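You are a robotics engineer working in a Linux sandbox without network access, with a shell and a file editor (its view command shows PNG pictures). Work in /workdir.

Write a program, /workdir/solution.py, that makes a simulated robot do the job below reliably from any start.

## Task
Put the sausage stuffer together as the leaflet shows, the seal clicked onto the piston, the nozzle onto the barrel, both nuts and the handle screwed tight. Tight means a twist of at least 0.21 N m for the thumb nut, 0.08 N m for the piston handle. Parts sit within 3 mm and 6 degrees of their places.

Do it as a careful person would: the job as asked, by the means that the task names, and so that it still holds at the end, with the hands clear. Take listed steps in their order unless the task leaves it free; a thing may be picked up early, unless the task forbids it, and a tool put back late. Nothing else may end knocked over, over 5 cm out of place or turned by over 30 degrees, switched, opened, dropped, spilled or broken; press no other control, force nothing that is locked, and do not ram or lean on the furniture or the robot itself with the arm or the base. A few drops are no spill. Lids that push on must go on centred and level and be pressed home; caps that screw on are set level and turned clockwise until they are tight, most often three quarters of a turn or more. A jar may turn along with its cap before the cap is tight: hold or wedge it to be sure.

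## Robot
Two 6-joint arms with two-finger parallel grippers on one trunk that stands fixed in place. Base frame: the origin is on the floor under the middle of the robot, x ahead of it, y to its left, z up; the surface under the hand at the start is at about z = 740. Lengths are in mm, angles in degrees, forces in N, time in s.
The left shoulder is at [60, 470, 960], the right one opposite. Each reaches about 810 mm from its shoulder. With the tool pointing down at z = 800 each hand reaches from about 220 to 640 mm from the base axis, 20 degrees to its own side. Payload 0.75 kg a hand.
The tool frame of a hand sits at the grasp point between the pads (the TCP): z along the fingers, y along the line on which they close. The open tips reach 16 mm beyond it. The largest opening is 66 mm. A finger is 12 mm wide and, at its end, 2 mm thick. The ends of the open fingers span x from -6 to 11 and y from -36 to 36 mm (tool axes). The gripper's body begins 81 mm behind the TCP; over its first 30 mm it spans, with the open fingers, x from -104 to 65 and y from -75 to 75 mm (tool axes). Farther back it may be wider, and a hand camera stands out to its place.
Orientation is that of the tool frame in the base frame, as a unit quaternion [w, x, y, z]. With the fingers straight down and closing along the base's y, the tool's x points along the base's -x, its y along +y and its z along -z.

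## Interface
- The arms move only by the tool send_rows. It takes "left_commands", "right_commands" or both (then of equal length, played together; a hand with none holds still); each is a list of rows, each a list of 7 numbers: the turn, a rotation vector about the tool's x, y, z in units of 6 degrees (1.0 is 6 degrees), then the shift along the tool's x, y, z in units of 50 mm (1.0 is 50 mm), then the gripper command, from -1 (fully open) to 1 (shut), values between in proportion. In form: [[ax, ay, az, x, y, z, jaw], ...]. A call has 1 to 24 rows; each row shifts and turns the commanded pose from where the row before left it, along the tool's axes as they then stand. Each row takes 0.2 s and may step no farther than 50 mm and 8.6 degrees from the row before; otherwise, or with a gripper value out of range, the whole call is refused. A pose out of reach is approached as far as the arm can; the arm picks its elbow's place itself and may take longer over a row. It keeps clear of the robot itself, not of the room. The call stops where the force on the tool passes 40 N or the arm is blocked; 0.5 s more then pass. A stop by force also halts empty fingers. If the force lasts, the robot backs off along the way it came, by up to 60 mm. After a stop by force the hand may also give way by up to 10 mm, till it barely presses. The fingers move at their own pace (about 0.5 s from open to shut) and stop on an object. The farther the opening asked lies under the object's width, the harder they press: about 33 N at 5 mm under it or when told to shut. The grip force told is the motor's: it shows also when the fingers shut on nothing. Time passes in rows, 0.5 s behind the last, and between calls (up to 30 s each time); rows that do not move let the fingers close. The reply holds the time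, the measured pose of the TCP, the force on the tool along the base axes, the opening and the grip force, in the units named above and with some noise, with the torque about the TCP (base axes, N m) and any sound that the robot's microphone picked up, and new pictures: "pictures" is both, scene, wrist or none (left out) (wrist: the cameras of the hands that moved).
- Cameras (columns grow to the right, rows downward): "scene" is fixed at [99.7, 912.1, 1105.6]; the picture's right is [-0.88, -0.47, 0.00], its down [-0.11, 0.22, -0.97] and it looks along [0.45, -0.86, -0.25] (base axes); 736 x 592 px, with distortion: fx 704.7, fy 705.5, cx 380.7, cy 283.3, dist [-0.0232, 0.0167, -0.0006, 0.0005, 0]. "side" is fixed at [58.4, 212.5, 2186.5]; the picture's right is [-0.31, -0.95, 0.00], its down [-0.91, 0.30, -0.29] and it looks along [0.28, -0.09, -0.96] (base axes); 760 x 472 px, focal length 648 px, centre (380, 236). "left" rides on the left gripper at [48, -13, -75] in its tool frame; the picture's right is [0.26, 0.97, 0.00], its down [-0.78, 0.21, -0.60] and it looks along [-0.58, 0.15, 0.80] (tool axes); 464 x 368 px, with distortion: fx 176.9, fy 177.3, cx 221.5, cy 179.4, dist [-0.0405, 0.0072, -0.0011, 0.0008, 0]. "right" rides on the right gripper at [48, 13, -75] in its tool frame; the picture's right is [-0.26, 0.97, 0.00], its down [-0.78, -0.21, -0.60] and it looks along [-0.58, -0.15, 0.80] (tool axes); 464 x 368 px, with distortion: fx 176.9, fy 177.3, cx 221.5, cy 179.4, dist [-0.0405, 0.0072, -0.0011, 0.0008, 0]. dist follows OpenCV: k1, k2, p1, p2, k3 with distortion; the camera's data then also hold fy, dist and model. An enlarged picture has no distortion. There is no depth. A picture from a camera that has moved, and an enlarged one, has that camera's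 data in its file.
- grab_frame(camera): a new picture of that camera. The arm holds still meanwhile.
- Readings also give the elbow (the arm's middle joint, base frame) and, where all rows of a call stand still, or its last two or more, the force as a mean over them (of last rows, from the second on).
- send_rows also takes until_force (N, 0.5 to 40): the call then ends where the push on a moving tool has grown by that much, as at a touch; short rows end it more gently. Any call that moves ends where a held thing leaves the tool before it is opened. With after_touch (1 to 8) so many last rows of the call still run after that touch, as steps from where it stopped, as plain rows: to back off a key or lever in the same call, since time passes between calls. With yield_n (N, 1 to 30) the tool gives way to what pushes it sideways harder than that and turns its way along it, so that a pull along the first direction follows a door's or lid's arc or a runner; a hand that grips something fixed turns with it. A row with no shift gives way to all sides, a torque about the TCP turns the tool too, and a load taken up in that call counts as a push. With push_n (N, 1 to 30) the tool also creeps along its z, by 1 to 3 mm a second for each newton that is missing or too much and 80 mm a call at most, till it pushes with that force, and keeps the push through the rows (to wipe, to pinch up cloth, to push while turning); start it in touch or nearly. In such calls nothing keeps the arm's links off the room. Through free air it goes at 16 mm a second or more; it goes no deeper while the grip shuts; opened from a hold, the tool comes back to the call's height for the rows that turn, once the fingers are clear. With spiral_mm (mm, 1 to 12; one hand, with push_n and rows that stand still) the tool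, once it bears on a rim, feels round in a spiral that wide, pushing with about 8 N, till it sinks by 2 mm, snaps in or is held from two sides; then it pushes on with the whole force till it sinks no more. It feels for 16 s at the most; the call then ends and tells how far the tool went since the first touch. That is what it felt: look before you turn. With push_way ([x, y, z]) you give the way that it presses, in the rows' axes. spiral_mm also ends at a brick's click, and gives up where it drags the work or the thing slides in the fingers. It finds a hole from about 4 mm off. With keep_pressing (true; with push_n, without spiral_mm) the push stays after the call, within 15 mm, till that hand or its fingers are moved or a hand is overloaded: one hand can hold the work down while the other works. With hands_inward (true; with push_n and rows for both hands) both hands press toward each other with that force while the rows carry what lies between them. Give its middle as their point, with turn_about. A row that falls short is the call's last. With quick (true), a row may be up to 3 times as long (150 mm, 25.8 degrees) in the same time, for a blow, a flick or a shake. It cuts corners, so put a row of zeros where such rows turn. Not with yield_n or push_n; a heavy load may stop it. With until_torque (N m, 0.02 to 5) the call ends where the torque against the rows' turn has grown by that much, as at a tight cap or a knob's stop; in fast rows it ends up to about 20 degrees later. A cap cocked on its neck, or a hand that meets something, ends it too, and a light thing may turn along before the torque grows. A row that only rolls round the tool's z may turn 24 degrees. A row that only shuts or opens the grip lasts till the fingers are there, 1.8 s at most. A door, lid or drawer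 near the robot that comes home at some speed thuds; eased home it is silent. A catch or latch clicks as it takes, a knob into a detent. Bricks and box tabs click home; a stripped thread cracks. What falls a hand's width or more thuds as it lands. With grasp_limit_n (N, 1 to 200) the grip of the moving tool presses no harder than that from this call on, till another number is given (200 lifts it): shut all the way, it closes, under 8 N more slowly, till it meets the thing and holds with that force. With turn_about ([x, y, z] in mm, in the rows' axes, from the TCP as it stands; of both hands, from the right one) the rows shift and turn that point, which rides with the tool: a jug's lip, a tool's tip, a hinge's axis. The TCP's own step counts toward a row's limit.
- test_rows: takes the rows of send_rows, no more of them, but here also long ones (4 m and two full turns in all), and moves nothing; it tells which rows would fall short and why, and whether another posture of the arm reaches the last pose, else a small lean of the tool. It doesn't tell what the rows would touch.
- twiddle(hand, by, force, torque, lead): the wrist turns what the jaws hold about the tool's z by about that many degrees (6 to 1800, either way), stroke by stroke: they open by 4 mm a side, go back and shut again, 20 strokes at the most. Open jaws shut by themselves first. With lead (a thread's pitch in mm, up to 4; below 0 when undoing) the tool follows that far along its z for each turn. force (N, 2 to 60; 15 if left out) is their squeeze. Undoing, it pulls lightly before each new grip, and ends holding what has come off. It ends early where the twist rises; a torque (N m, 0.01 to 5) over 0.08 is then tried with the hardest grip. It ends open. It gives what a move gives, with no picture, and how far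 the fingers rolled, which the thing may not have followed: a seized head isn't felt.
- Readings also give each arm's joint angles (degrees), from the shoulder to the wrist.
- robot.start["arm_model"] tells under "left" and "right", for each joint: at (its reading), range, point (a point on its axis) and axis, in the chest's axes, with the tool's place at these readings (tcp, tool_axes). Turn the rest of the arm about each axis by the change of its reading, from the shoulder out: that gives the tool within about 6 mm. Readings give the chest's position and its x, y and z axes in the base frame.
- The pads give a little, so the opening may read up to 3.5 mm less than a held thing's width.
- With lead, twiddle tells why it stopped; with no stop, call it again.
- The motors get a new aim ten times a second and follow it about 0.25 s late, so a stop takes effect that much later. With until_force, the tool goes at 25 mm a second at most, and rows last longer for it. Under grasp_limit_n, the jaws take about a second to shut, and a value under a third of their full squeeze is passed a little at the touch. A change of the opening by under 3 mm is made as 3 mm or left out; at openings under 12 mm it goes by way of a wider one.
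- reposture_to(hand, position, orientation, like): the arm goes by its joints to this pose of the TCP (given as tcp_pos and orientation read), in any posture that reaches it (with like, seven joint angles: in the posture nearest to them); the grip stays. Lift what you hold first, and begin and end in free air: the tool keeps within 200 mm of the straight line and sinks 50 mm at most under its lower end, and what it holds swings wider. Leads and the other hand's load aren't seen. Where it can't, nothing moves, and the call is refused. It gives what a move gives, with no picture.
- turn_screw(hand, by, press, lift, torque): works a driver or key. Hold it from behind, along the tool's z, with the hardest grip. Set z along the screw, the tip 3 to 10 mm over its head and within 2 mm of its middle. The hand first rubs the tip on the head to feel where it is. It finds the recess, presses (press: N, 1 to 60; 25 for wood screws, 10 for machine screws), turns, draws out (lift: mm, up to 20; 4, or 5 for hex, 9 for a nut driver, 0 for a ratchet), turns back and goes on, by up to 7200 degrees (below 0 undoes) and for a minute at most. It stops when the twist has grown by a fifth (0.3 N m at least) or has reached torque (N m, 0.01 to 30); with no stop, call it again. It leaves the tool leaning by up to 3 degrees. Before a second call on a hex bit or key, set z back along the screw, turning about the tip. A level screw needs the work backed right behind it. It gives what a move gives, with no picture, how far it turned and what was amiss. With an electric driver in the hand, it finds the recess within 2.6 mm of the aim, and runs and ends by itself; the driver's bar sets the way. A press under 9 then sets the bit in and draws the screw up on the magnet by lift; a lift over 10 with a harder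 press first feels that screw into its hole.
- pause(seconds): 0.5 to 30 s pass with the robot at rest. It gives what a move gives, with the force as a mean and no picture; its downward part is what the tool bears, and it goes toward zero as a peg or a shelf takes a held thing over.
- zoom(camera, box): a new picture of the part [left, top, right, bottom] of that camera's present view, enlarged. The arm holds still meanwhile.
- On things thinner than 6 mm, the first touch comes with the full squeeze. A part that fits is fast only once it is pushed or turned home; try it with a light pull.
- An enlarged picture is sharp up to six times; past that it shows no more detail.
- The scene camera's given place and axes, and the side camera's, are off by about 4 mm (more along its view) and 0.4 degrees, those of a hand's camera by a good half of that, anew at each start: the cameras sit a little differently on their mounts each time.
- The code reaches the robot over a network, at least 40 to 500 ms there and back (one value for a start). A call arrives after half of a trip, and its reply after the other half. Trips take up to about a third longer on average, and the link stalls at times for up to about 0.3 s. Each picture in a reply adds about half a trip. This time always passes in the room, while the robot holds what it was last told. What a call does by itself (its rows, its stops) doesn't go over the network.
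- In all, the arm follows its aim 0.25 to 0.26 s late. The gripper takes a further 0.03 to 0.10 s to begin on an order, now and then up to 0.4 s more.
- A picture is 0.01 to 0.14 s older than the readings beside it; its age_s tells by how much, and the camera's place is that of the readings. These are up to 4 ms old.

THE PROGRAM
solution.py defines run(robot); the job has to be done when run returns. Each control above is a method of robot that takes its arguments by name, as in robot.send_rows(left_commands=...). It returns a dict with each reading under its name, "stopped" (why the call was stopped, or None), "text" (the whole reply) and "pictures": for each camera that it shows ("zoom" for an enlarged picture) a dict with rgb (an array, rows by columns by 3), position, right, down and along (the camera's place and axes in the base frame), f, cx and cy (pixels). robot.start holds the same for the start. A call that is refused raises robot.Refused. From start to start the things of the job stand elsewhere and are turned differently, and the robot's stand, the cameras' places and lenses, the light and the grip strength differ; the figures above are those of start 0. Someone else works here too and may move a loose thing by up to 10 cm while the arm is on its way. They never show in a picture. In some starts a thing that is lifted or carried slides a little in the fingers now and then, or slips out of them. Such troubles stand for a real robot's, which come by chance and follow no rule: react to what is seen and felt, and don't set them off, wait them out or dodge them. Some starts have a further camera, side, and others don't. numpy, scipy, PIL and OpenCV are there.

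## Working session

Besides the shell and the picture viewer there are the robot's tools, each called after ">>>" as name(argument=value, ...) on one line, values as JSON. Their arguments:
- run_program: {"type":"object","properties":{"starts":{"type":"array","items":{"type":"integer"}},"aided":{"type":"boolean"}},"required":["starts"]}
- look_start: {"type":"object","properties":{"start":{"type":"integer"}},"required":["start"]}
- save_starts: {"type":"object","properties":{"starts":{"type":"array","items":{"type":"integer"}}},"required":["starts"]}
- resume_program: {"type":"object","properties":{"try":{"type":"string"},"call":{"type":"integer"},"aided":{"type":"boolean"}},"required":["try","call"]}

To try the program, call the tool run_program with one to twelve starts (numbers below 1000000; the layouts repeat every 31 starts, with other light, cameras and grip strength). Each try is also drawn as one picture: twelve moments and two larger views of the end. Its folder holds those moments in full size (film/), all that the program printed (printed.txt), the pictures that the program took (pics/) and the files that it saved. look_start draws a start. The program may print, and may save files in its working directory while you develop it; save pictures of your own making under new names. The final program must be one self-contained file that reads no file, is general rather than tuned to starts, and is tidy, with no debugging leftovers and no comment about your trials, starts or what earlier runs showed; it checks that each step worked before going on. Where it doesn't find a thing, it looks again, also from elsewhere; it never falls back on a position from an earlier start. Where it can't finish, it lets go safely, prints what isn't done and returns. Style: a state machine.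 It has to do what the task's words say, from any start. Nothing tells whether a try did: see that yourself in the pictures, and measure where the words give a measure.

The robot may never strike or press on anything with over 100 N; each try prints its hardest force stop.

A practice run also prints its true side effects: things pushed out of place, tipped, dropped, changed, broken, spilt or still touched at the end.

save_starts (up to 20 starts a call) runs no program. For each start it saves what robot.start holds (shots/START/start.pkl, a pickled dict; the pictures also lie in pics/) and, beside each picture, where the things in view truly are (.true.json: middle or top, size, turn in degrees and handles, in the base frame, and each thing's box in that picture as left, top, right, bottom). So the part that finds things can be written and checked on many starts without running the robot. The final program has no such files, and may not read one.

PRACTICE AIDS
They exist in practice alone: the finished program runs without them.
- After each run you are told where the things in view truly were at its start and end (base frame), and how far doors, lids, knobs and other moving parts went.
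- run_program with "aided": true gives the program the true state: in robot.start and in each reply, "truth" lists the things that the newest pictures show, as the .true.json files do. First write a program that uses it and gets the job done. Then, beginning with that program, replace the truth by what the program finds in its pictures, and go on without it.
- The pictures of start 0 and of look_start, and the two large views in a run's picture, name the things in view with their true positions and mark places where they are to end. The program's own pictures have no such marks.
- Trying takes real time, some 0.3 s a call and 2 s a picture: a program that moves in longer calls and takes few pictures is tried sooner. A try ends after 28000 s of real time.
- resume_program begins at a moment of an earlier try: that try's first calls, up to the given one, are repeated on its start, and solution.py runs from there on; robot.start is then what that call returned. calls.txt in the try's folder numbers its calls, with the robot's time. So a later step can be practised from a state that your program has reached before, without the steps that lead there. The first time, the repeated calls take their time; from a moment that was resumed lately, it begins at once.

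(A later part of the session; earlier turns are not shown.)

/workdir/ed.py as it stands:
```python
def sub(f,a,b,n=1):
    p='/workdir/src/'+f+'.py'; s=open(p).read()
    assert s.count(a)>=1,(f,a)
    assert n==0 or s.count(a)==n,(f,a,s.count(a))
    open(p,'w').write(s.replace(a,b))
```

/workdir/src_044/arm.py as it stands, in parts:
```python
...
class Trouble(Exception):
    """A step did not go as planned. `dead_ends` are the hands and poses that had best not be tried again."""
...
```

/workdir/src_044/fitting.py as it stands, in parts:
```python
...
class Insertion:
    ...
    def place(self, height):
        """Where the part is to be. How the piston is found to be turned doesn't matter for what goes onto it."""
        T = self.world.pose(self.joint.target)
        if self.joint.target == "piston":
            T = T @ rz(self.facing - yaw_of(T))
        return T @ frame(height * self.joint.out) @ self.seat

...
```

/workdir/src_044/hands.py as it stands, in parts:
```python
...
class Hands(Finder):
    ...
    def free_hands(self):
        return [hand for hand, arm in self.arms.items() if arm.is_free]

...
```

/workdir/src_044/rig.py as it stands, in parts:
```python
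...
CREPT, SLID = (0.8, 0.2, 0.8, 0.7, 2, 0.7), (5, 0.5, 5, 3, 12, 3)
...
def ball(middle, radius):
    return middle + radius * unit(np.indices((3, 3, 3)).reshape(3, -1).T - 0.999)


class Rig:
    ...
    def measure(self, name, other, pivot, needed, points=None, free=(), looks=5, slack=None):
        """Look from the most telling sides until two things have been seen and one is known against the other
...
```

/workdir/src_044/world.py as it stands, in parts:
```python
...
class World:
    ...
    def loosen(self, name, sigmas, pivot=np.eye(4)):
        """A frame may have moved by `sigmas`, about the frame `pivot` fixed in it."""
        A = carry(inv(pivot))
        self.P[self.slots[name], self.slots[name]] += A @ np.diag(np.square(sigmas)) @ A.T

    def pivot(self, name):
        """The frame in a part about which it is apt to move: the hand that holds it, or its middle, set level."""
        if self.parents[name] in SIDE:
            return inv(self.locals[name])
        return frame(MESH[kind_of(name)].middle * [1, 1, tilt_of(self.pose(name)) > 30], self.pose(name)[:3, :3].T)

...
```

```bash
cd /workdir && cat src/job.py
```

```text
from fitting import *

# ------------------------------------------------------- the state machine

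STATE_OF = {"barrel": "BARREL", "nozzle": "NOZZLE", "seal": "SEAL", "piston": "PISTON", "bridge": "BRIDGE",
            NUTS[0]: "NUT", NUTS[1]: "NUT", "handle": "HANDLE"}
BESIDE = {"left": ("barrel", "nozzle", NUTS[0]), "right": ("piston", "bridge", "seal", "handle", NUTS[1])}
MIDDLE = region((440, 0), (130, 230))
WHOLE_TABLE = [region((420, y), (220, 170)) for y in (0, 300, -300, 520, -520)]
MOST_TROUBLES, MOST_DRAGS = 16, 9


class OutOfReach(NoWay):
    """A part can't be brought to its seat with the base where it is."""


class Job(Hands):
    """Each state does one step, checks it, and returns the next state."""

    def __init__(self, robot):
        super().__init__(robot)
        self.done, self.troubles, self.drags, self.surveyed = set(), Counter(), 0, False
        self.states = {"SURVEY": self.survey, "BASE": self.site_base, "BARREL": self.fit_barrel,
                       "NOZZLE": self.fit_nozzle, "SEAL": self.fit_seal, "PISTON": self.fit_piston,
                       "BRIDGE": self.fit_bridge, "NUT": self.fit_screw, "HANDLE": self.fit_screw,
                       "CHECK": self.check, "RECOVER": self.recover, "GIVE UP": self.give_up}

    def run(self, state="SURVEY"):
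        while state != "END":
            print(state)
            try:
                state = self.states[state]()
            except Exception as trouble:
                print("trouble:", trouble)
                state = self.after_trouble(state, trouble)
        print("not done: " + ", ".join(self.todo) if self.todo else "the stuffer is together")

    def after_trouble(self, state, trouble):
        self.troubles[state] += 1
        if state == "GIVE UP":
            return "END"
        self.world.dead_ends += getattr(trouble, "dead_ends", ())
        if self.troubles[state] > 6 or sum(self.troubles.values()) > MOST_TROUBLES:
            return "GIVE UP"
        return "BASE" if isinstance(trouble, OutOfReach) and state != "BASE" and self.troubles[state] % 2 else "RECOVER"

    @property
    def todo(self):
        return [name for name in LOOSE_PARTS if name not in self.done]

    def next_step(self, finished=None):
        if finished:
            self.done.add(finished)
            self.world.dead_ends = []
        return STATE_OF[self.todo[0]] if self.todo else "CHECK"

    # Finding things

    def search(self, names, areas, any_way_up=False):
        """Look in the given areas first, then all over the table."""
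        for area, views in [(area, 3) for area in areas] + [(area, 2) for area in WHOLE_TABLE]:
            if self.find(names, area, views, any_way_up):
                return
            any_way_up = True
        raise Trouble("not found: " + ", ".join(name for name in names if name not in self.world.parts))

    def calibrate(self, hand):
        """Learn an arm's errors from the base and from its own fingers."""
        points, earlier = ball(self.world.pose("base")[:3, 3] + 50 * UP, 110), []
        self.look(hand, [hand])
        while len(earlier) < 4 and self.overview(points, None, earlier, [hand]) == hand:
            if self.look(hand, ["base"]):
                return
        self.world.forget("base")
        raise Trouble(f"the {hand} camera doesn't see the base")

    def survey(self):
        world = self.world
        for hand, arm in self.arms.items():
            self.withdraw(hand, max(TABLE + 300 - arm.pose[2, 3], 1), up=True)
        for hand in sorted(SIDE, key=lambda hand: -SIDE[hand] * self.arms[hand].pose[1, 3]):
            self.park(hand)
        if "base" not in world.parts:
            self.scan("scene", ["base"], MIDDLE, cover(MIDDLE, 110), False)
            self.search(["base"], [MIDDLE])
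        for hand, side in SIDE.items():
            self.calibrate(hand)
            tray = hand + " tray"
            if not self.find([tray], region(world.pose("base")[:2, 3] + (-35, 340 * side), (100, 85)), 4):
                raise Trouble(f"the {tray} is not found")
            self.find(BESIDE[hand], region(world.pose(tray)[:2, 3] - (10, 45 * side), (190, 205)))
        self.search(LOOSE_PARTS, [region(world.pose("base")[:2, 3], (200, 220))])
        self.surveyed = True
        return "BASE"

    # Placing the base

    def site_base(self):
        for hand, arm in self.arms.items():
            if arm.holding:
                self.put_away(hand)
        _, goal, drag = Siting(self.world).plan() if self.drags < MOST_DRAGS else (None, None, None)
        if drag is None:
            return self.next_step()
        self.drags += 1
        for name in drag.blockers[:1]:
            swept = self.world
            for k, T in enumerate([*drag.move.way[::3], drag.move.way[-1], goal]):
                swept = swept.imagine(f"{k} base", T)
            moves = Planner(self.world.imagine("base", goal)).moves(name, 3, Planner(self.world), Planner(swept).spots(name))
            if not moves:
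                raise NoWay(f"the {name} can't be moved out of the base's way")
            self.relay(name, moves[0])
        if not drag.blockers:
            self.drag(drag)
        return "BASE"

    # Fitting the parts

    def bring(self, name):
        """Fetch a part, by way of other places if need be, and hold it before its seat."""
        for hand, arm in self.arms.items():
            if arm.holding and (arm.holding != name or self.troubles[STATE_OF[name]] % 2 == 0):
                self.put_away(hand)
        for _ in range(8):
            try:
                insertion = self.carry_on(name) if self.holder(name) else self.fetch(name)
            except OutOfReach:
                raise
            except NoWay as trouble:
                print("planning again:", trouble)
                self.world.dead_ends += trouble.dead_ends
                continue
            if insertion:
                return insertion
        raise Trouble(f"the {name} could not be fetched")

    def fetch(self, name):
        """Make the first move with a part. If it sits part way in its seat, it is only taken hold of."""
        world, moves = self.world, Planner(self.world).moves(name)
        if not moves:
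            raise OutOfReach(f"the {name} can't be brought to its place")
        if len(moves) > 1:
            return self.relay(name, moves[0])
        if not is_within(world, name, JOINTS[kind_of(name)].entry):
            return self.take(name, moves[0])
        self.take(name, moves[0], 0)
        return Insertion(self, moves[0].hand, nearest_seat(world, name))

    def carry_on(self, name):
        """Carry a held part to its seat, or put it down if the hand can't take it there."""
        world, hand, joint, planner = self.world, self.holder(name), JOINTS[kind_of(name)], Planner(self.world)
        ways = planner.ways_in(name)
        wound = -SIDE[hand] * world.postures(hand, ways[:, -1] @ inv(world.locals[name]))[:, 5]
        way = planner.onward(hand, ways, joint.mating, np.nan_to_num(wound + 160) / 25 * (kind_of(name) in SCREWS))
        if way is None:
            world.dead_ends += [(hand, T) for T in ways[:1, -1] @ inv(world.locals[name])]
        if way is None or (kind_of(name) in SCREWS and tilt_of(world.locals[name]) < 155):
            return self.put_away(hand)
        insertion = Insertion(self, hand, inv(world.pose(joint.target)) @ way[-1])
        insertion.arrive()
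        return insertion

    def is_seated(self, name):
        """See whether a part sits in its place."""
        world, joint = self.world, JOINTS[kind_of(name)]
        world.loosen(name, (1.5, 1.5, 2, 1, 1, 2))
        needed = np.maximum(joint.precision, (0.7, 0.7, 0.8, 1, 1, 1))
        seen = self.measure(name, joint.target, np.eye(4), needed, free=self.free_hands())
        return seen and is_within(world, name, 2.5)

    def leave(self, insertion, distance=50.0):
        """Let go of a fitted part and check it."""
        world, name = self.world, insertion.name
        self.let_go(insertion.hand, insertion.joint.target)
        self.withdraw(insertion.hand, distance)
        world.put(name, insertion.seat, EXACT, insertion.joint.target)
        world.loosen("base", 0.5 * np.array(NUDGED))
        if not (self.is_seated(name) or self.is_seated(name)):
            world.attach(name, None)
            raise Trouble(f"the {name} is not in its seat")
        return self.next_step(name)

    def fit_barrel(self):
        insertion = self.bring("barrel")
        insertion.enter(insertion.joint.entry)
        insertion.sink(3)
        return self.leave(insertion)

    def fit_nozzle(self):
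        insertion = self.bring("nozzle")
        insertion.enter(insertion.joint.entry)
        snaps = self.snaps
        for down in (0.2, 0.5):
            for force in (5, 10, 13, 16, 19, 22, 25):
                if self.snaps == snaps and insertion.height > -4:
                    insertion.push(0, force, down * force)
            insertion.arm.push(insertion.arm.pose)
            if self.snaps > snaps:
                return self.leave(insertion)
            self.world.loosen("base", NUDGED)
            self.check_load(insertion.hand)
            insertion.measure(0, (0.7, 0.7, 0.7, 99, 1, 1))
        insertion.arm.push(insertion.tool(insertion.joint.entry + 10))
        raise Trouble("the nozzle does not click on")

    def fit_seal(self):
        world = self.world
        if not is_mounted(world, "seal"):
            insertion = self.bring("seal")
            insertion.line_up(insertion.joint.entry)
            insertion.arm.glide(insertion.tool(22), 10)
            self.check_load(insertion.hand)
            insertion.line_up(3, (0.4, 0.4, 0.5, 0.7, 0.7, 99))
            insertion.push(0)
            self.let_go(insertion.hand, "piston", 8)
            insertion.arm.glide(shift(z=15) @ insertion.arm.pose)
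            self.withdraw(insertion.hand)
        for _ in range(3):
            if self.press_seal():
                return self.next_step("seal")
        raise Trouble("the seal does not click on")

    def see_seal(self):
        """Check that the seal lies round the piston's head. Returns its height there."""
        world = self.world
        world.loosen("piston", (1.5, 1.5, 0.1, 0.1, 0.1, 2))
        world.put("seal", shift(z=FLANGE + 1.5) @ rz(yaw_of(world.locals["seal"])), (1.5, 1.5, 4, 4, 4, 1), "piston")
        near = ball(apply(world.pose("piston"), (0, 0, HUB_TOP)), 50)
        seen = self.measure("seal", "piston", np.eye(4), (0.4, 0.4, 0.3, 0.7, 0.7, 99), near, self.free_hands())
        if not seen or np.linalg.norm(world.locals["seal"][:2, 3]) > 4:
            world.forget("seal")
            raise Trouble("the seal is not on the piston")
        return world.locals["seal"][2, 3]

    def press_seal(self):
        """Press the seal down with both fingertips. Returns whether it clicked home."""
        world, snaps = self.world, self.snaps
        self.see_seal()
        move = Planner(world).take("seal", [g._replace(cost=RANDOM.uniform(0, 1)) for g in SEAL_PRESSES])
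        if move is None:
            raise NoWay("there is no room to press the seal")
        arm = self.arms[move.hand]

        def tool(height):
            seal = shift(z=FLANGE + height - PRESS_GAP) @ rz(yaw_of(world.locals["seal"]))
            return world.pose("piston") @ seal @ move.grasp.pose

        self.park(OTHER[move.hand])
        self.go(move.hand, tool(22) @ shift(z=-BACK_OFF), move.grasp.opening)
        self.look(move.hand, ["piston", "seal"], ball(apply(world.pose("piston"), (0, 0, 40)), 60))
        arm.glide(tool(20))
        self.look(move.hand, ["piston", "seal"], ball(apply(world.pose("piston"), (0, 0, HUB_TOP)), 45))
        arm.settle(tool(14), 1, loose=UP)
        arm.push(tool(6))
        arm.settle(tool(5), 0.8, loose=UP, tries=3)
        for force in (0, 6, 12, 17, 22, 26):
            if self.snaps == snaps:
                arm.push(tool(0), -force * UP)
        arm.push(tool(22))
        self.withdraw(move.hand)
        return self.see_seal() < FLANGE + (1.5 if self.snaps > snaps else 0.4)

    def fit_piston(self):
        insertion = self.bring("piston")
        insertion.enter(insertion.joint.entry)
        insertion.sink(5)
        return self.leave(insertion)

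    def fit_bridge(self):
        insertion = self.bring("bridge")
        seat = insertion.seat
        rod = apply(self.world.relative("piston", "base")[0], (0, 0, ROD_TOP))
        insertion.seat = shift(rod[0], rod[1]) @ seat
        insertion.line_up(insertion.joint.entry)
        insertion.enter(rod[2] - POST_SHOULDER)
        insertion.seat = seat
        insertion.enter(STUD_TOP - POST_SHOULDER, (0.35, 0.35, 1, 0.5, 0.5, 0.25))
        insertion.sink(3)
        return self.leave(insertion, 70)

    def fit_screw(self):
        world, name = self.world, self.todo[0]
        screw = SCREWS[kind_of(name)]
        if not self.holder(name) and is_within(world, name, JOINTS[kind_of(name)].entry + 2):
            world.attach(name, JOINTS[kind_of(name)].target)
            move = Planner(world).take(name, GRASPS[kind_of(name)], back_off=HOVER)
            if move is None:
                raise OutOfReach(f"the {name} can't be reached on its stud")
            self.park(OTHER[move.hand])
            self.go(move.hand, world.pose(name) @ move.grasp.pose @ shift(z=-26), screw.opening)
            screwing = Screwing(self, move.hand, name)
        else:
            insertion = self.bring(name)
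            insertion.start_thread()
            self.let_go(insertion.hand, insertion.joint.target)
            insertion.arm.jaws(screw.opening)
            screwing = Screwing(self, insertion.hand, name)
            screwing.advance(0)
        world.screwing = screwing.hand
        screwing.run_down()
        screwing.tighten()
        world.screwing = None
        if not is_within(world, name, 2.5):
            raise Trouble(f"the {name} is tight, but not in its place")
        return self.next_step(name)

    def check(self):
        """Look the finished stuffer over, and take the hands away."""
        for name in ("nozzle", "bridge", *NUTS, "handle"):
            if not (self.is_seated(name) or self.is_seated(name)):
                self.done.discard(name)
                raise Trouble(f"the {name} is not in its place any more")
        for hand in SIDE:
            self.park(hand)
        return "END"

    # Troubles

    def clear_hands(self):
        """Open the empty hands, and take both away from the work."""
        for arm in self.arms.values():
            arm.push(arm.pose)
            if not arm.holding and arm.width < 1:
                arm.jaws(arm.opening + 10)
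        self.world.screwing = None
        for hand, arm in self.arms.items():
            if Room(self.world, hand).clearance(arm.q, arm.opening, arm.load) < 15:
                self.withdraw(hand, up=bool(arm.holding))
        for hand in sorted(SIDE, key=lambda hand: -SIDE[hand] * self.arms[hand].pose[1, 3]):
            self.park(hand)
            if self.arms[hand].is_free:
                self.arms[hand].jaws(WIDEST)

    def review(self, name):
        """Look whether a part is where the model has it, and forget it if it is not."""
        world, earlier = self.world, []
        points = ball(apply(world.pose(name), MESH[kind_of(name)].middle), MESH[kind_of(name)].radius + 20)
        for camera in [*self.free_hands(), "scene", None, None]:
            if camera is None:
                camera = self.overview(points, None, earlier)
            elif self.visible(camera, points).mean() < 0.6:
                continue
            fit = self.look(camera, [name], slack=(2, 2, 2, 2, 2, 20) if world.parents[name] else SHOVED).get(name)
            if fit and fit.score > SURE:
                return
        world.forget(name)

    def find_in_seat(self, name):
        """Look whether a part that was lost near its seat has come to lie in it or over it."""
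        world, joint = self.world, JOINTS.get(kind_of(name))
        if joint is None or joint.target not in world.parts:
            return False
        (out, beside, _), last = misfit(world, name), world.locals[name]
        if beside < 25 and -30 < out < joint.entry + 60:
            low, high = (-9, 3) if name == "seal" else (0, np.clip(out, 4, joint.entry))
            world.put(name, frame((low + high) / 2 * joint.out) @ nearest_seat(world, name),
                      np.r_[1 + (high - low) / 3 * joint.out, 1.5, 1.5, 1.5], joint.target)
            self.review(name)
        if name not in world.parts:
            world.locals[name] = last
        return name in world.parts

    def start_afresh(self, name):
        """Give up what the model says about a part that keeps making trouble."""
        if self.holder(name):
            self.put_away(self.holder(name))
            self.clear_hands()
        self.world.forget(name)

    def recover(self):
        """Clear the hands, see where everything is, and go on with the first step that is not done."""
        world = self.world
        self.clear_hands()
        if not self.surveyed:
            return "SURVEY"
        for name in ("base", *self.todo):
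            if name in self.todo[:1] and self.troubles[STATE_OF[name]] % 3 == 2:
                self.start_afresh(name)
            elif name in world.parts and not self.holder(name):
                self.review(name)
            if name not in world.parts and world.parents[name] is None and not self.find_in_seat(name):
                self.search([name], [region(world.locals[name][:3, 3], (140, 140))], name != "base")
        return self.next_step() if self.done else "BASE"

    def give_up(self):
        self.clear_hands()
        for hand, arm in self.arms.items():
            if arm.holding:
                self.put_away(hand)
                self.park(hand)
        return "END"


def run(robot):
    Job(robot).run()
```

```bash
cd /workdir && python3 - <<'E'
from ed import sub
sub('fitting','''        self.world.loosen(self.name, 0.4 * np.array(CREPT), self.world.pivot(self.name))
        near = ball(self.place(height)[:3, 3], self.joint.span)
        if not self.hands.measure(self.name, self.joint.target, np.eye(4), precision, near, self.hands.free_hands()):
            raise Trouble(f"the {self.name} and the {self.joint.target} can't be seen together")
''','''        """See how the part stands to its target. If it isn't seen where it is thought to be, it may have slid."""
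        near = ball(self.place(height)[:3, 3], self.joint.span)
        for play in (0.4 * np.array(CREPT), SLID):
            self.world.loosen(self.name, play, self.world.pivot(self.name))
            if self.hands.measure(self.name, self.joint.target, np.eye(4), precision, near, self.hands.free_hands()):
                return
        raise Trouble(f"the {self.name} and the {self.joint.target} can't be seen together")
''')
E
cat src/harness.py; cat build.py; cat src/arm.py
```

```text
from dev import *
import rig as R, os, builtins, sys
from job import *
import job as J, traceback
os.makedirs('ov',exist_ok=True)
LOG=open('log.txt','a')
def say(*a): print(*a,file=LOG,flush=True)
STATE={'n':0,'calls':0,'wrench':[]}
def fmt(T): return '(%.1f %.1f %.1f | yaw %.1f tilt %.1f)'%(*T[:3,3],yaw_of(T),tilt_of(T))
def _read(self,picture,camera,names,slack=None,_o=R.Rig.read):
    W=self.world; fits=[]; of=World.fit
    def fit(w,p,c,n):
        T0=w.relative(n,c)[0]; f=of(w,p,c,n); fits.append((n,f,untwist(inv(T0)@f.pose),w.screens(c,n))); return f
    World.fit=fit
    try: seen=_o(self,picture,camera,names,slack)
    finally: World.fit=of
    tries=Counter(x[0] for x in fits)
    fits=[max([x for x in fits if x[0]==n],key=lambda x:(seen.get(n) is x[1],x[1].score)) for n in tries]
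    STATE['n']+=1
    say('  pic %d %s f=%.0f:'%(STATE['n'],camera,picture.f),'; '.join('%s%s %.2f n%d s%.1f w%.0f %s'%(n+'*'*(tries[n]>2),'' if n in seen else ' REJECT',f.score,f.count,f.surprise,f.spread,' '.join('%.1f'%x for x in d)) for n,f,d,_ in fits))
    from see import Outline
    im=(255*(picture.rgb[:,:,::-1]/255.)**.75).astype(np.uint8).copy()
    for n,f,_,scr in fits:
        o=Outline(picture,W.meshes(n),f.pose,scr,spacing=6)
        if len(o):
            for p in o.project(f.pose)[0]: cv2.circle(im,tuple(int(x) for x in p*16),12,(0,255,0) if n in seen else (255,0,255),-1,cv2.LINE_AA,4)
    cv2.imwrite('ov/%03d.jpg'%STATE['n'],im)
    return seen
R.Rig.read=_read
def _call(self,control,_o=R.Rig.call,**k):
    r=_o(self,control,**k); STATE['calls']+=1
    for t in r.get('truth',[]): STATE.setdefault('truth',{})[t['name']]=t
    extra=[l for l in r['text'].split('\n') if not l.startswith(('clock','left_','right_','left joints','right joints','chest','stops so far','picture','truth')) and l.strip()]
    if control!='zoom' and (r['stopped'] or extra): say('  call',STATE['calls'],control,r['stopped'],' / '.join(extra)[:400])
    return r
R.Rig.call=_call
def _zoom(self,camera,box=None,_o=R.Rig.zoom):
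    STATE['calls']+=1; return _o(self,camera,box)
R.Rig.zoom=_zoom
def seed(job,start):
    W=job.world; tr=truth(start)
    for n,ts in tr.items():
        if n not in NAME: continue
        k=NAME[n]; ts=sorted([t for t in ts if t['centre'][0]<560 or k!='tray'],key=lambda t:-t['centre'][1])
        for i,t in enumerate(ts):
            name=k if k not in('nut','tray') else (('left ','right ') if k=='tray' else ('first ','second '))[i if len(ts)>1 else int(t['centre'][1]<0)]+k
            T=true_pose(t)
            if k=='tray': T[2,3]=740
            W.put(name,T,(3,3,.3,.3,.3,3))
def save(job,tag):
    robot=job.robot; job.robot=None
    pickle.dump((job,STATE),open('state_%s.pkl'%tag,'wb')); job.robot=robot
    say('SAVED',tag,'at call',STATE['calls'])
def load(robot,path):
    job,st=pickle.load(open(path,'rb')); job.robot=robot; STATE.update(st); return job
def status(job,hand,tag=''):
    a=job.arms[hand]; say(tag,'tool',fmt(a.pose),'open %.1f'%a.opening,'F',np.round(a.force,1),'M',a.torque,'call',STATE['calls'])
def rel(job,name,other,tag=''):
    h=[h for h in SIDE if job.world.rides_on(name,h)]
    say(tag,name,'in',other,fmt(job.world.relative(name,other)[0]),'sd',np.round(job.world.doubt(name,other),1),'F',np.round(job.arms[h[0]].force,1) if h else '','call',STATE['calls'])
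def inhand(job,hand,name,grasp): say('in hand',untwist(job.world.relative(name,hand)[0]@grasp.pose),job.world.doubt(name,hand),'open',job.arms[hand].opening)


import find as F
def draw_fit(picture,W,camera,name,f,ok):
    STATE['n']+=1
    im=(255*(picture.rgb[:,:,::-1]/255.)**.75).astype(np.uint8).copy()
    o=Outline(picture,W.meshes(name),f.pose,W.screens(camera+' camera',name),spacing=6)
    if len(o):
        for p in o.project(f.pose)[0]: cv2.circle(im,tuple(int(x) for x in p*16),12,(0,255,0) if ok else (255,0,255),-1,cv2.LINE_AA,4)
    cv2.imwrite('ov/%03d.jpg'%STATE['n'],im)
def _try(self,picture,camera,name,rest,T,step,slack,_o=F.Finder.try_pose):
    f=_o(self,picture,camera,name,rest,T,step,slack)
    draw_fit(picture,self.world,camera,name,f,f.score>SURE)
    say('  pic %d try %s %s tilt%.0f %s f=%.0f score %.2f n%d s%.1f'%(STATE['n'],camera,name,tilt_of(rest.pose),'level' if slack[2]<1 else 'lean',picture.f,f.score,f.count,f.surprise),fmt(self.world.pose(camera+' camera')@f.pose))
    return f
F.Finder.try_pose=_try
def _sweep(world,picture,camera,name,area,rests,_o=F.sweep):
    t=time.time(); found,step=_o(world,picture,camera,name,area,rests)
    out=[]
    for s,r,T in found:
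        if len(out)<3 and all(gap(T,U)[0]>40 for _,U in out): out.append((s,T))
    STATE['n']+=1; im=(255*(picture.rgb[:,:,::-1]/255.)**.75).astype(np.uint8).copy()
    im[abs(picture.field(0)[0])==0]//=2
    for (s,T),c in zip(out,((0,255,0),(0,255,255),(0,0,255))):
        T=inv(world.pose(camera+' camera'))@T; o=Outline(picture,world.meshes(name),T,spacing=4)
        if len(o):
            for p in o.project(T)[0]: cv2.circle(im,tuple(int(x) for x in p*16),10,c,-1,cv2.LINE_AA,4)
    cv2.imwrite('ov/%03d.jpg'%STATE['n'],im)
    say('  pic %d sweep %s %s f=%.0f step %.1f %.1fs:'%(STATE['n'],camera,name,picture.f,step,time.time()-t),'; '.join('%.2f (%.0f %.0f)'%(s,*T[:2,3]) for s,T in out))
    return found,step
F.sweep=_sweep
def compare(job,s):
    L=pickle.load(open('/workdir/layouts.pkl','rb'))[s%31] if isinstance(s,int) else s
    W=job.world; out=[]
    for name in ['base',*TRAYS,*LOOSE_PARTS]:
        if name not in W.parts: out.append(name+' MISSING'); continue
        k=kind_of(name); T=W.pose(name); ts=[true_pose(t) for n,v in L.items() if NAME.get(n)==k for t in v]
        U=min(ts,key=lambda U:gap(U,T)[0]); per=RESTS[k][0].period; dy=(yaw_of(T)-yaw_of(U)+per/2)%per-per/2
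        out.append('%s%s %s y%.0f t%.0f'%('BAD ' if np.linalg.norm(T[:2,3]-U[:2,3])>14 else '',name,np.round(T[:3,3]-U[:3,3]).astype(int),dy,tilt_of(T)))
    say('COMPARE',' | '.join(out))
def which_layout(job):
    L=pickle.load(open('/workdir/layouts.pkl','rb')); p=job.robot.start['pictures']['scene']['position']
    return min(range(31),key=lambda k:gap(true_pose(L[k]['stuffer base'][0]),job.world.pose('base'))[0]+gap(true_pose(L[k]['stuffer base'][0]),job.world.pose('base'))[1])


def _facing(picture,group,T,screens,beyond,_o=F.facing):
    a=_o(picture,group,T,screens,beyond); say('  pic facing',a); return a
F.facing=R.facing=_facing
def wrap_method(cls,name,before=None,after=None):
    o=getattr(cls,name)
    def w(self,*a,**k):
        if before: before(self,*a,**k)
        r=o(self,*a,**k)
        if after: after(self,r,*a,**k)
        return r
    w.__name__=name; setattr(cls,name,w)
def ins(s,tag): say(' ',tag,s.name,'h %.1f'%s.height,fmt(inv(s.seat)@s.world.relative(s.name,s.joint.target)[0]),'F',np.round(s.arm.force,1),'open %.1f'%s.arm.opening,'call',STATE['calls'])
wrap_method(Insertion,'push',after=lambda s,r,*a,**k: ins(s,'push%s'%(a,)))
wrap_method(Insertion,'line_up',after=lambda s,r,*a,**k: ins(s,'lined up sd%s'%np.round(s.world.doubt(s.name,s.joint.target),1)))
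wrap_method(Insertion,'start_thread',after=lambda s,r,*a,**k: ins(s,'started'))
wrap_method(Hands,'reach_for',before=lambda s,n,m: say(' REACH',n,m.hand,'cost %.1f'%m.cost,'lean %.0f'%(180-tilt_of(s.world.pose(n)@m.grasp.pose)),fmt(s.world.pose(n)),'to',fmt(m.way[-1]) if len(m.way) else '','call',STATE['calls']),after=lambda s,r,n,m: status(s,m.hand,'  gripped'))
wrap_method(Hands,'put_down',before=lambda s,h,T: say(' PUT',h,fmt(T)))
wrap_method(Hands,'drag',after=lambda s,r,d: say(' DRAGGED',fmt(s.world.pose('base')),'planned',fmt(d.move.way[-1])))
wrap_method(Job,'is_seated',after=lambda s,r,n: say(' SEATED',n,r,np.round(misfit(s.world,n),1),fmt(s.world.locals[n])))
wrap_method(Job,'see_seal',after=lambda s,r: say(' SEAL',fmt(s.world.locals['seal'])))
wrap_method(Screwing,'regrip',after=lambda s,r,*a: say('  regrip h %.1f wound %.0f open %.1f'%(s.height,s.wound,s.arm.opening),fmt(s.world.locals[s.name]),'off',np.round(s.arm.pose[:3,3]-s.world.pose(s.name)[:3,3],1),'call',STATE['calls']))
wrap_method(Arm,'roll',after=lambda s,r,a,*x,**k: a>0 and say('   roll %.0f'%a,r,'q5 %.0f'%s.q[5],'M %.2f'%s.torque[2],'F',np.round(s.force,1),'open %.1f'%s.opening))
def _print(*a):
    builtins.print(*a)
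    if a and a[0]=='planning again:':
        t=a[1]; say(' SHUN',t,[(h,fmt(T)) for h,T in t.dead_ends],' > '.join(f.name for f in traceback.extract_tb(t.__traceback__) if f.name!='w'),'call',STATE['calls'])
J.print=_print
def _trouble(s,state,t):
    say('TROUBLE',state,repr(t),'call',STATE['calls'])
    if not isinstance(t,Trouble): say(traceback.format_exc())
    else: say('   at',' > '.join(f.name for f in traceback.extract_tb(t.__traceback__) if f.name!='w'))
wrap_method(Job,'after_trouble',before=_trouble)
def _played(s,r,aims,**k):
    if 'mean force' in s.rig.reply['text'] and not s.rig.reply['stopped']: STATE['wrench'].append((s.hand,s.q,s.lag-s.sag,s.force,s.torque))
    if 'out of reach' in s.rig.reply['text']: say('   SHORT q',np.round(s.q),'aims',[np.round(inverses(s.hand,a)) for a in aims[::max(1,len(aims)//8)]])
wrap_method(Arm,'play',after=_played)
T0=time.time()
def drive(job,state='SURVEY',stop=(),most=99):
    """Run with a saved state before each step; stop before the given states."""
    plain=job.states
    def hook(k):
        def go():
            job.states=plain; save(job,'%d'%STATE['calls']); job.states=hooked
            say('STATE',k,'clock %.0f real %.0f'%(job.reply['clock'],time.time()-T0))
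            if k in stop or sum(job.troubles.values())>most: return 'END'
            return plain[k]()
        return go
    hooked={k:hook(k) for k in plain}; job.states=hooked
    job.run(state); say('END done',sorted(job.done),'clock %.0f real %.0f'%(job.reply['clock'],time.time()-T0))

DROPS={}
def plan_drops(robot,count,names=None):
    rng=np.random.default_rng(int(abs(sum(robot.start['left_tcp_pos'])*10+sum(robot.start['pictures']['scene']['position'])*1000)))
    for n in rng.permutation(names or list(LOOSE_PARTS))[:count]: DROPS[str(n)]=rng.uniform(.15,.8)
    say('DROPS',DROPS)
def _follow(self,path,forces=None,rest=1,_o=Arm.follow,**k):
    n=self.holding
    if n in DROPS and sys._getframe(1).f_code.co_name=='travel':
        P=np.array([forward(self.hand,q)[:3,3] for q in path]); d=np.linalg.norm(P[:,:2]-P[0,:2],axis=1)
        if d[-1]>80:
            i=int(np.argmax(d>DROPS.pop(n)*d[-1]))
            _o(self,path[:i+1],None,0); say('DROPPING',n,fmt(self.world.pose(n)),'call',STATE['calls'])
            self.holding=None; self.jaws(self.opening+25); self.jaws(0); self.world.forget(n)
            raise Dropped('the %s was let fall'%n)
    return _o(self,path,forces,rest,**k)
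Arm.follow=_follow
wrap_method(Arm,'make_way',after=lambda s,r: r and say('  MADE WAY',s.hand,' > '.join(f.name for f in traceback.extract_stack()[-7:-2] if f.name!='w')))
wrap_method(Job,'recover',after=lambda s,r: say(' RECOVERED',r,'; '.join(n+fmt(s.world.pose(n)) for n in s.todo if n in s.world.parts and (tilt_of(s.world.pose(n))>3 or n==s.todo[0]))))
import re,sys
order='kin shapes parts see world room route plan drag arm rig find hands fitting job'.split()
HEAD='''"""Puts the sausage stuffer together.

The parts are found and followed by fitting their outlines to enlarged pictures. A Kalman filter holds
their poses together with the errors of both arms. The state machine `Job`, at the end of the file, goes
through the leaflet's steps, checks each one, and after any trouble looks again and goes on from there.
"""
'''
out=HEAD
for m in order:
    s=open(f'/workdir/src/{m}.py').read()
    s=re.sub(r'^from \w+ import \*\n\n','',s)
    out+=('' if m=='kin' else '\n\n')+s.strip('\n')+'\n'
open(sys.argv[1] if len(sys.argv)>1 else '/workdir/final.py','w').write(out)
print(len(out.splitlines()),'lines; longest',max(map(len,out.splitlines())))
from drag import *

# ------------------------------------------------------------- arm control

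JOINT_GRAIN = np.array([0.03, 0.04, 0.05, 0.1, 0.08, 0.15])
STIFFNESS = np.array([84.0, 260.0, 185.0, 56.0, 80.0, 20.0])
HOME = {hand: tool_frame((310, 420 * side, 1070), 180 - 12 * side) for hand, side in SIDE.items()}


class Trouble(Exception):
    """A step did not go as planned. `dead_ends` are the hands and poses that had best not be tried again."""

    def __init__(self, why, *dead_ends):
        super().__init__(why)
        self.dead_ends = dead_ends


class NoWay(Trouble):
    """A move is out of reach or not clear."""


class Dropped(Trouble):
    """What a hand held has left it."""


def friction(q):
    """How far each aim has to lead its joint before it slides; the shoulder's grows with the reach."""
    reach = 306 * math.sin(math.radians(q[1] + 11)) + 300 * math.sin(math.radians(q[1] + q[2]))
    return np.array([0.3, 0.16 + 0.00105 * reach, 0.36, 0.1, 0.12, 0.22])


def read_pose(reply, hand):
    w, x, y, z = reply[hand + "_orientation"]
    return frame(reply[hand + "_tcp_pos"], Rotation.from_quat([x, y, z, w]).as_matrix())


class Arm:
    """One arm. Each joint sticks until its aim leads it by `sag`, give or take its friction (degrees)."""

    def __init__(self, rig, hand):
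        self.rig, self.world, self.hand = rig, rig.world, hand
        start = rig.robot.start
        self.aim = read_pose(start, hand)
        self.camera_offset = start["pictures"][hand]["position"] - (self.aim @ CAMERA_MOUNT[hand])[:3, 3]
        self.sag = np.zeros(6)
        self.note(start)
        self.width, self.holding, self.held_width = WIDEST, None, 0.0

    def note(self, reply):
        hand = self.hand
        angles = np.delete(reply[hand + "_joint angles"], 2)
        exact = inverse(hand, read_pose(reply, hand), angles)
        self.q = angles if exact is None or abs(exact - angles).max() > 1 else exact
        self.force = np.array(reply.get(hand + "_mean force", reply[hand + "_contact_force"]))
        self.torque = np.array(reply[hand + "_ft_torque"])
        self.opening = self.world.openings[hand] = reply[hand + "_opening"]
        self.world.move_joints(hand, self.q)

    def note_picture(self, picture):
        q = inverse(self.hand, frame(-self.camera_offset) @ picture.stated @ inv(CAMERA_MOUNT[self.hand]), self.q)
        if q is not None:
            self.world.move_joints(self.hand, q)

    @property
    def pose(self):
        return self.world.tool(self.hand, self.q)

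    @property
    def load(self):
        return self.world.group(self.hand)

    @property
    def is_free(self):
        return not self.holding and self.world.screwing != self.hand

    @property
    def lag(self):
        aimed = inverse(self.hand, self.aim, self.q)
        return self.sag if aimed is None else wrap(aimed - self.q)

    def lead(self, q, force, torque=(0, 0, 0)):
        """How far the aims have to lead the joints for the tool to exert a force (N) and a torque (N m)."""
        J = jacobian(self.hand, q)
        return np.degrees(np.degrees(J[:3].T) @ force / 1000 + J[3:].T @ torque) / STIFFNESS

    def lose_aim(self):
        self.aim = forward(self.hand, self.q + self.sag - self.lead(self.q, self.force, self.torque))

    def rows(self, aims):
        """Rows that lead the aim through the given poses, none of them too long."""
        rows = []
        for goal in aims:
            start, (distance, angle) = self.aim, gap(self.aim, goal)
            rolling = distance < 0.01 and start[:3, 2] @ goal[:3, 2] > 1 - 1e-9
            count = int(max(distance / 48, angle / (23.9 if rolling else 8.3))) + 1
            for k in range(count):
                aim = blend(start, goal, (k + 1) / count)
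                step = np.round(untwist(inv(self.aim) @ aim), 5)
                step[:5] *= not rolling
                rows.append([*(step[3:] / 6), *(step[:3] / 50), 1 - 2 * self.width / WIDEST])
                self.aim = self.aim @ twist(step)
        return [[float(x) for x in row] for row in rows]

    def play(self, aims, **options):
        """Send the aim through poses (as the motors read them). Returns whether all were played."""
        rows = self.rows(aims)
        for k in range(0, len(rows), 24):
            reply = self.rig.call("send_rows", **{self.hand + "_commands": rows[k:k + 24]}, **options)
            halted = reply["stopped"] or "out of reach" in reply["text"]
            if "pose is now the measured one" in reply["text"]:
                self.aim = read_pose(reply, self.hand)
            elif halted or "push_n" in options:
                self.lose_aim()
            if self.holding and ("left the tool" in str(reply["stopped"]) or self.opening < self.held_width / 2 - 1):
                name, self.holding = self.holding, None
                self.world.forget(name)
                raise Dropped(f"the {name} slipped out of the {self.hand} hand")
            if halted:
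                return False
        return True

    def follow(self, path, forces=None, rest=1, **options):
        """Lead the joints along a path, each aimed beyond its friction in the way that it has to go.
        `forces` are what the tool is to exert at each of its points."""
        before, reached, pulled, aims = self.q, self.q, np.zeros(6), []
        travel = abs(np.array(path) - before).max(0)
        for k, q in enumerate(path):
            moving = abs(q - reached) > JOINT_GRAIN
            pulled = np.where(moving, np.sign(q - reached), pulled)
            reached = np.where(moving, q, reached)
            lead = self.sag + pulled * friction(q) + (0 if forces is None else self.lead(q, forces[k]))
            aims.append(forward(self.hand, reached + lead))
        done = self.play(aims + aims[-1:] * rest, **options)
        if done and forces is None:
            error = self.lag - self.sag
            sliding = (pulled != 0) & ((travel > 0.8) | ((self.q - before) * pulled > 0.05) | (error * pulled > friction(q)))
            error -= np.where(sliding, pulled * friction(q), np.clip(error, -friction(q), friction(q)))
            self.sag += (0.9 if travel.max() > 4 else 0.5) * error
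        return done

    def solve(self, T, near=None):
        q = self.world.solve(self.hand, T, self.q if near is None else near)
        if q is None or (q < JOINT_LOW).any() or (q > JOINT_HIGH).any():
            raise NoWay(f"the {self.hand} arm can't reach", (self.hand, T))
        return q

    def line(self, goal, step, start=None):
        """The joint path that takes the fingers straight to a pose."""
        start, path = self.pose if start is None else start, [self.q]
        distance, angle = gap(start, goal)
        count = int(max(distance / step, angle / min(7, step / 2.5))) + 1
        for k in range(count):
            path.append(self.solve(blend(start, goal, (k + 1) / count), path[-1]))
        return path[1:]

    def claim(self, path):
        """Have the other arm, if it is free, get out of the way of a path. Returns the path."""
        room, other = Room(self.world, self.hand, things=False), self.rig.arms[OTHER[self.hand]]
        if other.is_free and min(room.clearance(q, self.opening, self.load) for q in path) < 3:
            other.make_way()
        return path

    def glide(self, goal, step=12, **options):
        path = self.claim(self.line(goal, step))
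        if len(path) > 1:
            path.insert(-1, 0.25 * path[-2] + 0.75 * path[-1])
        return self.follow(path, **options)

    def settle(self, goal, tolerance=0.6, point=(0, 0, 0), loose=(0, 0, 0), tries=7):
        """Bring a point of the hand to its place within the tolerance (mm); twice that along `loose`."""
        for k in range(tries):
            error = apply(goal, point) - apply(self.pose, point)
            axes = rz(bearing(goal[:3, 3] - shoulder(self.hand)))[:3, :3]
            judged = (error - 0.6 * (error @ loose) * np.array(loose)) @ axes
            if gap(self.pose, goal)[1] > 0.5 + 0.4 * tolerance:
                self.glide(goal)
            elif np.linalg.norm(judged) > tolerance * (1 + 0.6 * k / tries):
                self.glide(frame(axes @ np.where(abs(judged) > tolerance / 2, error @ axes, 0)) @ self.pose)
            else:
                break

    def push(self, goal, force=(0, 0, 0), step=4, rest=2, **options):
        """Go straight towards a pose that lies in touch with something, and press on by a force there."""
        path = self.claim(self.line(goal, step))
        ramp = np.linspace(0, 1, int(np.linalg.norm(force) / 2.5) + 2)[1:]
        forces = [np.zeros(3)] * (len(path) - 1) + [share * np.array(force) for share in ramp]
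        return self.follow(path + path[-1:] * (len(ramp) - 1), forces, rest, **options)

    def travel(self, goal, opening=None):
        """Go to a pose of the fingers by a way that is clear."""
        room, near = Room(self.world, self.hand), self.world.postures(self.hand, goal)
        self.width = self.width if opening is None else opening
        q = self.solve(goal, None if np.isnan(near).any() else near)
        for _ in range(3):
            path = route(room, self.q, q, max(self.width, self.opening), self.load)
            if path is None:
                break
            path = [self.q] + path
            if self.follow([0.6 * path[0] + 0.4 * path[1], *path[1:-1], 0.3 * path[-2] + 0.7 * path[-1], path[-1]]):
                return
            if self.rig.reply["stopped"]:
                raise Trouble(f"the {self.hand} arm was stopped on its way: {self.rig.reply['stopped']}")
        raise NoWay(f"no clear way for the {self.hand} arm", (self.hand, goal))

    @property
    def is_parked(self):
        return gap(self.pose, HOME[self.hand])[0] < 60

    def make_way(self):
        """Try to park. Returns whether the arm has moved there."""
        if self.is_parked or self.world.screwing == self.hand:
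            return False
        try:
            self.travel(HOME[self.hand])
        except NoWay:
            return False
        return True

    def jaws(self, width, **options):
        self.width = float(np.clip(width, 0, WIDEST))
        self.play([self.aim], **options)

    def grip(self, force):
        self.jaws(0, grasp_limit_n=force)
        self.jaws(0)

    def roll(self, angle, step=23.0, **options):
        """Turn the last joint alone: clockwise, seen from behind the fingers."""
        count = int(abs(angle) / step) + 1
        return self.play([self.aim @ rz(angle * (k + 1) / count) for k in range(count)], **options)
```

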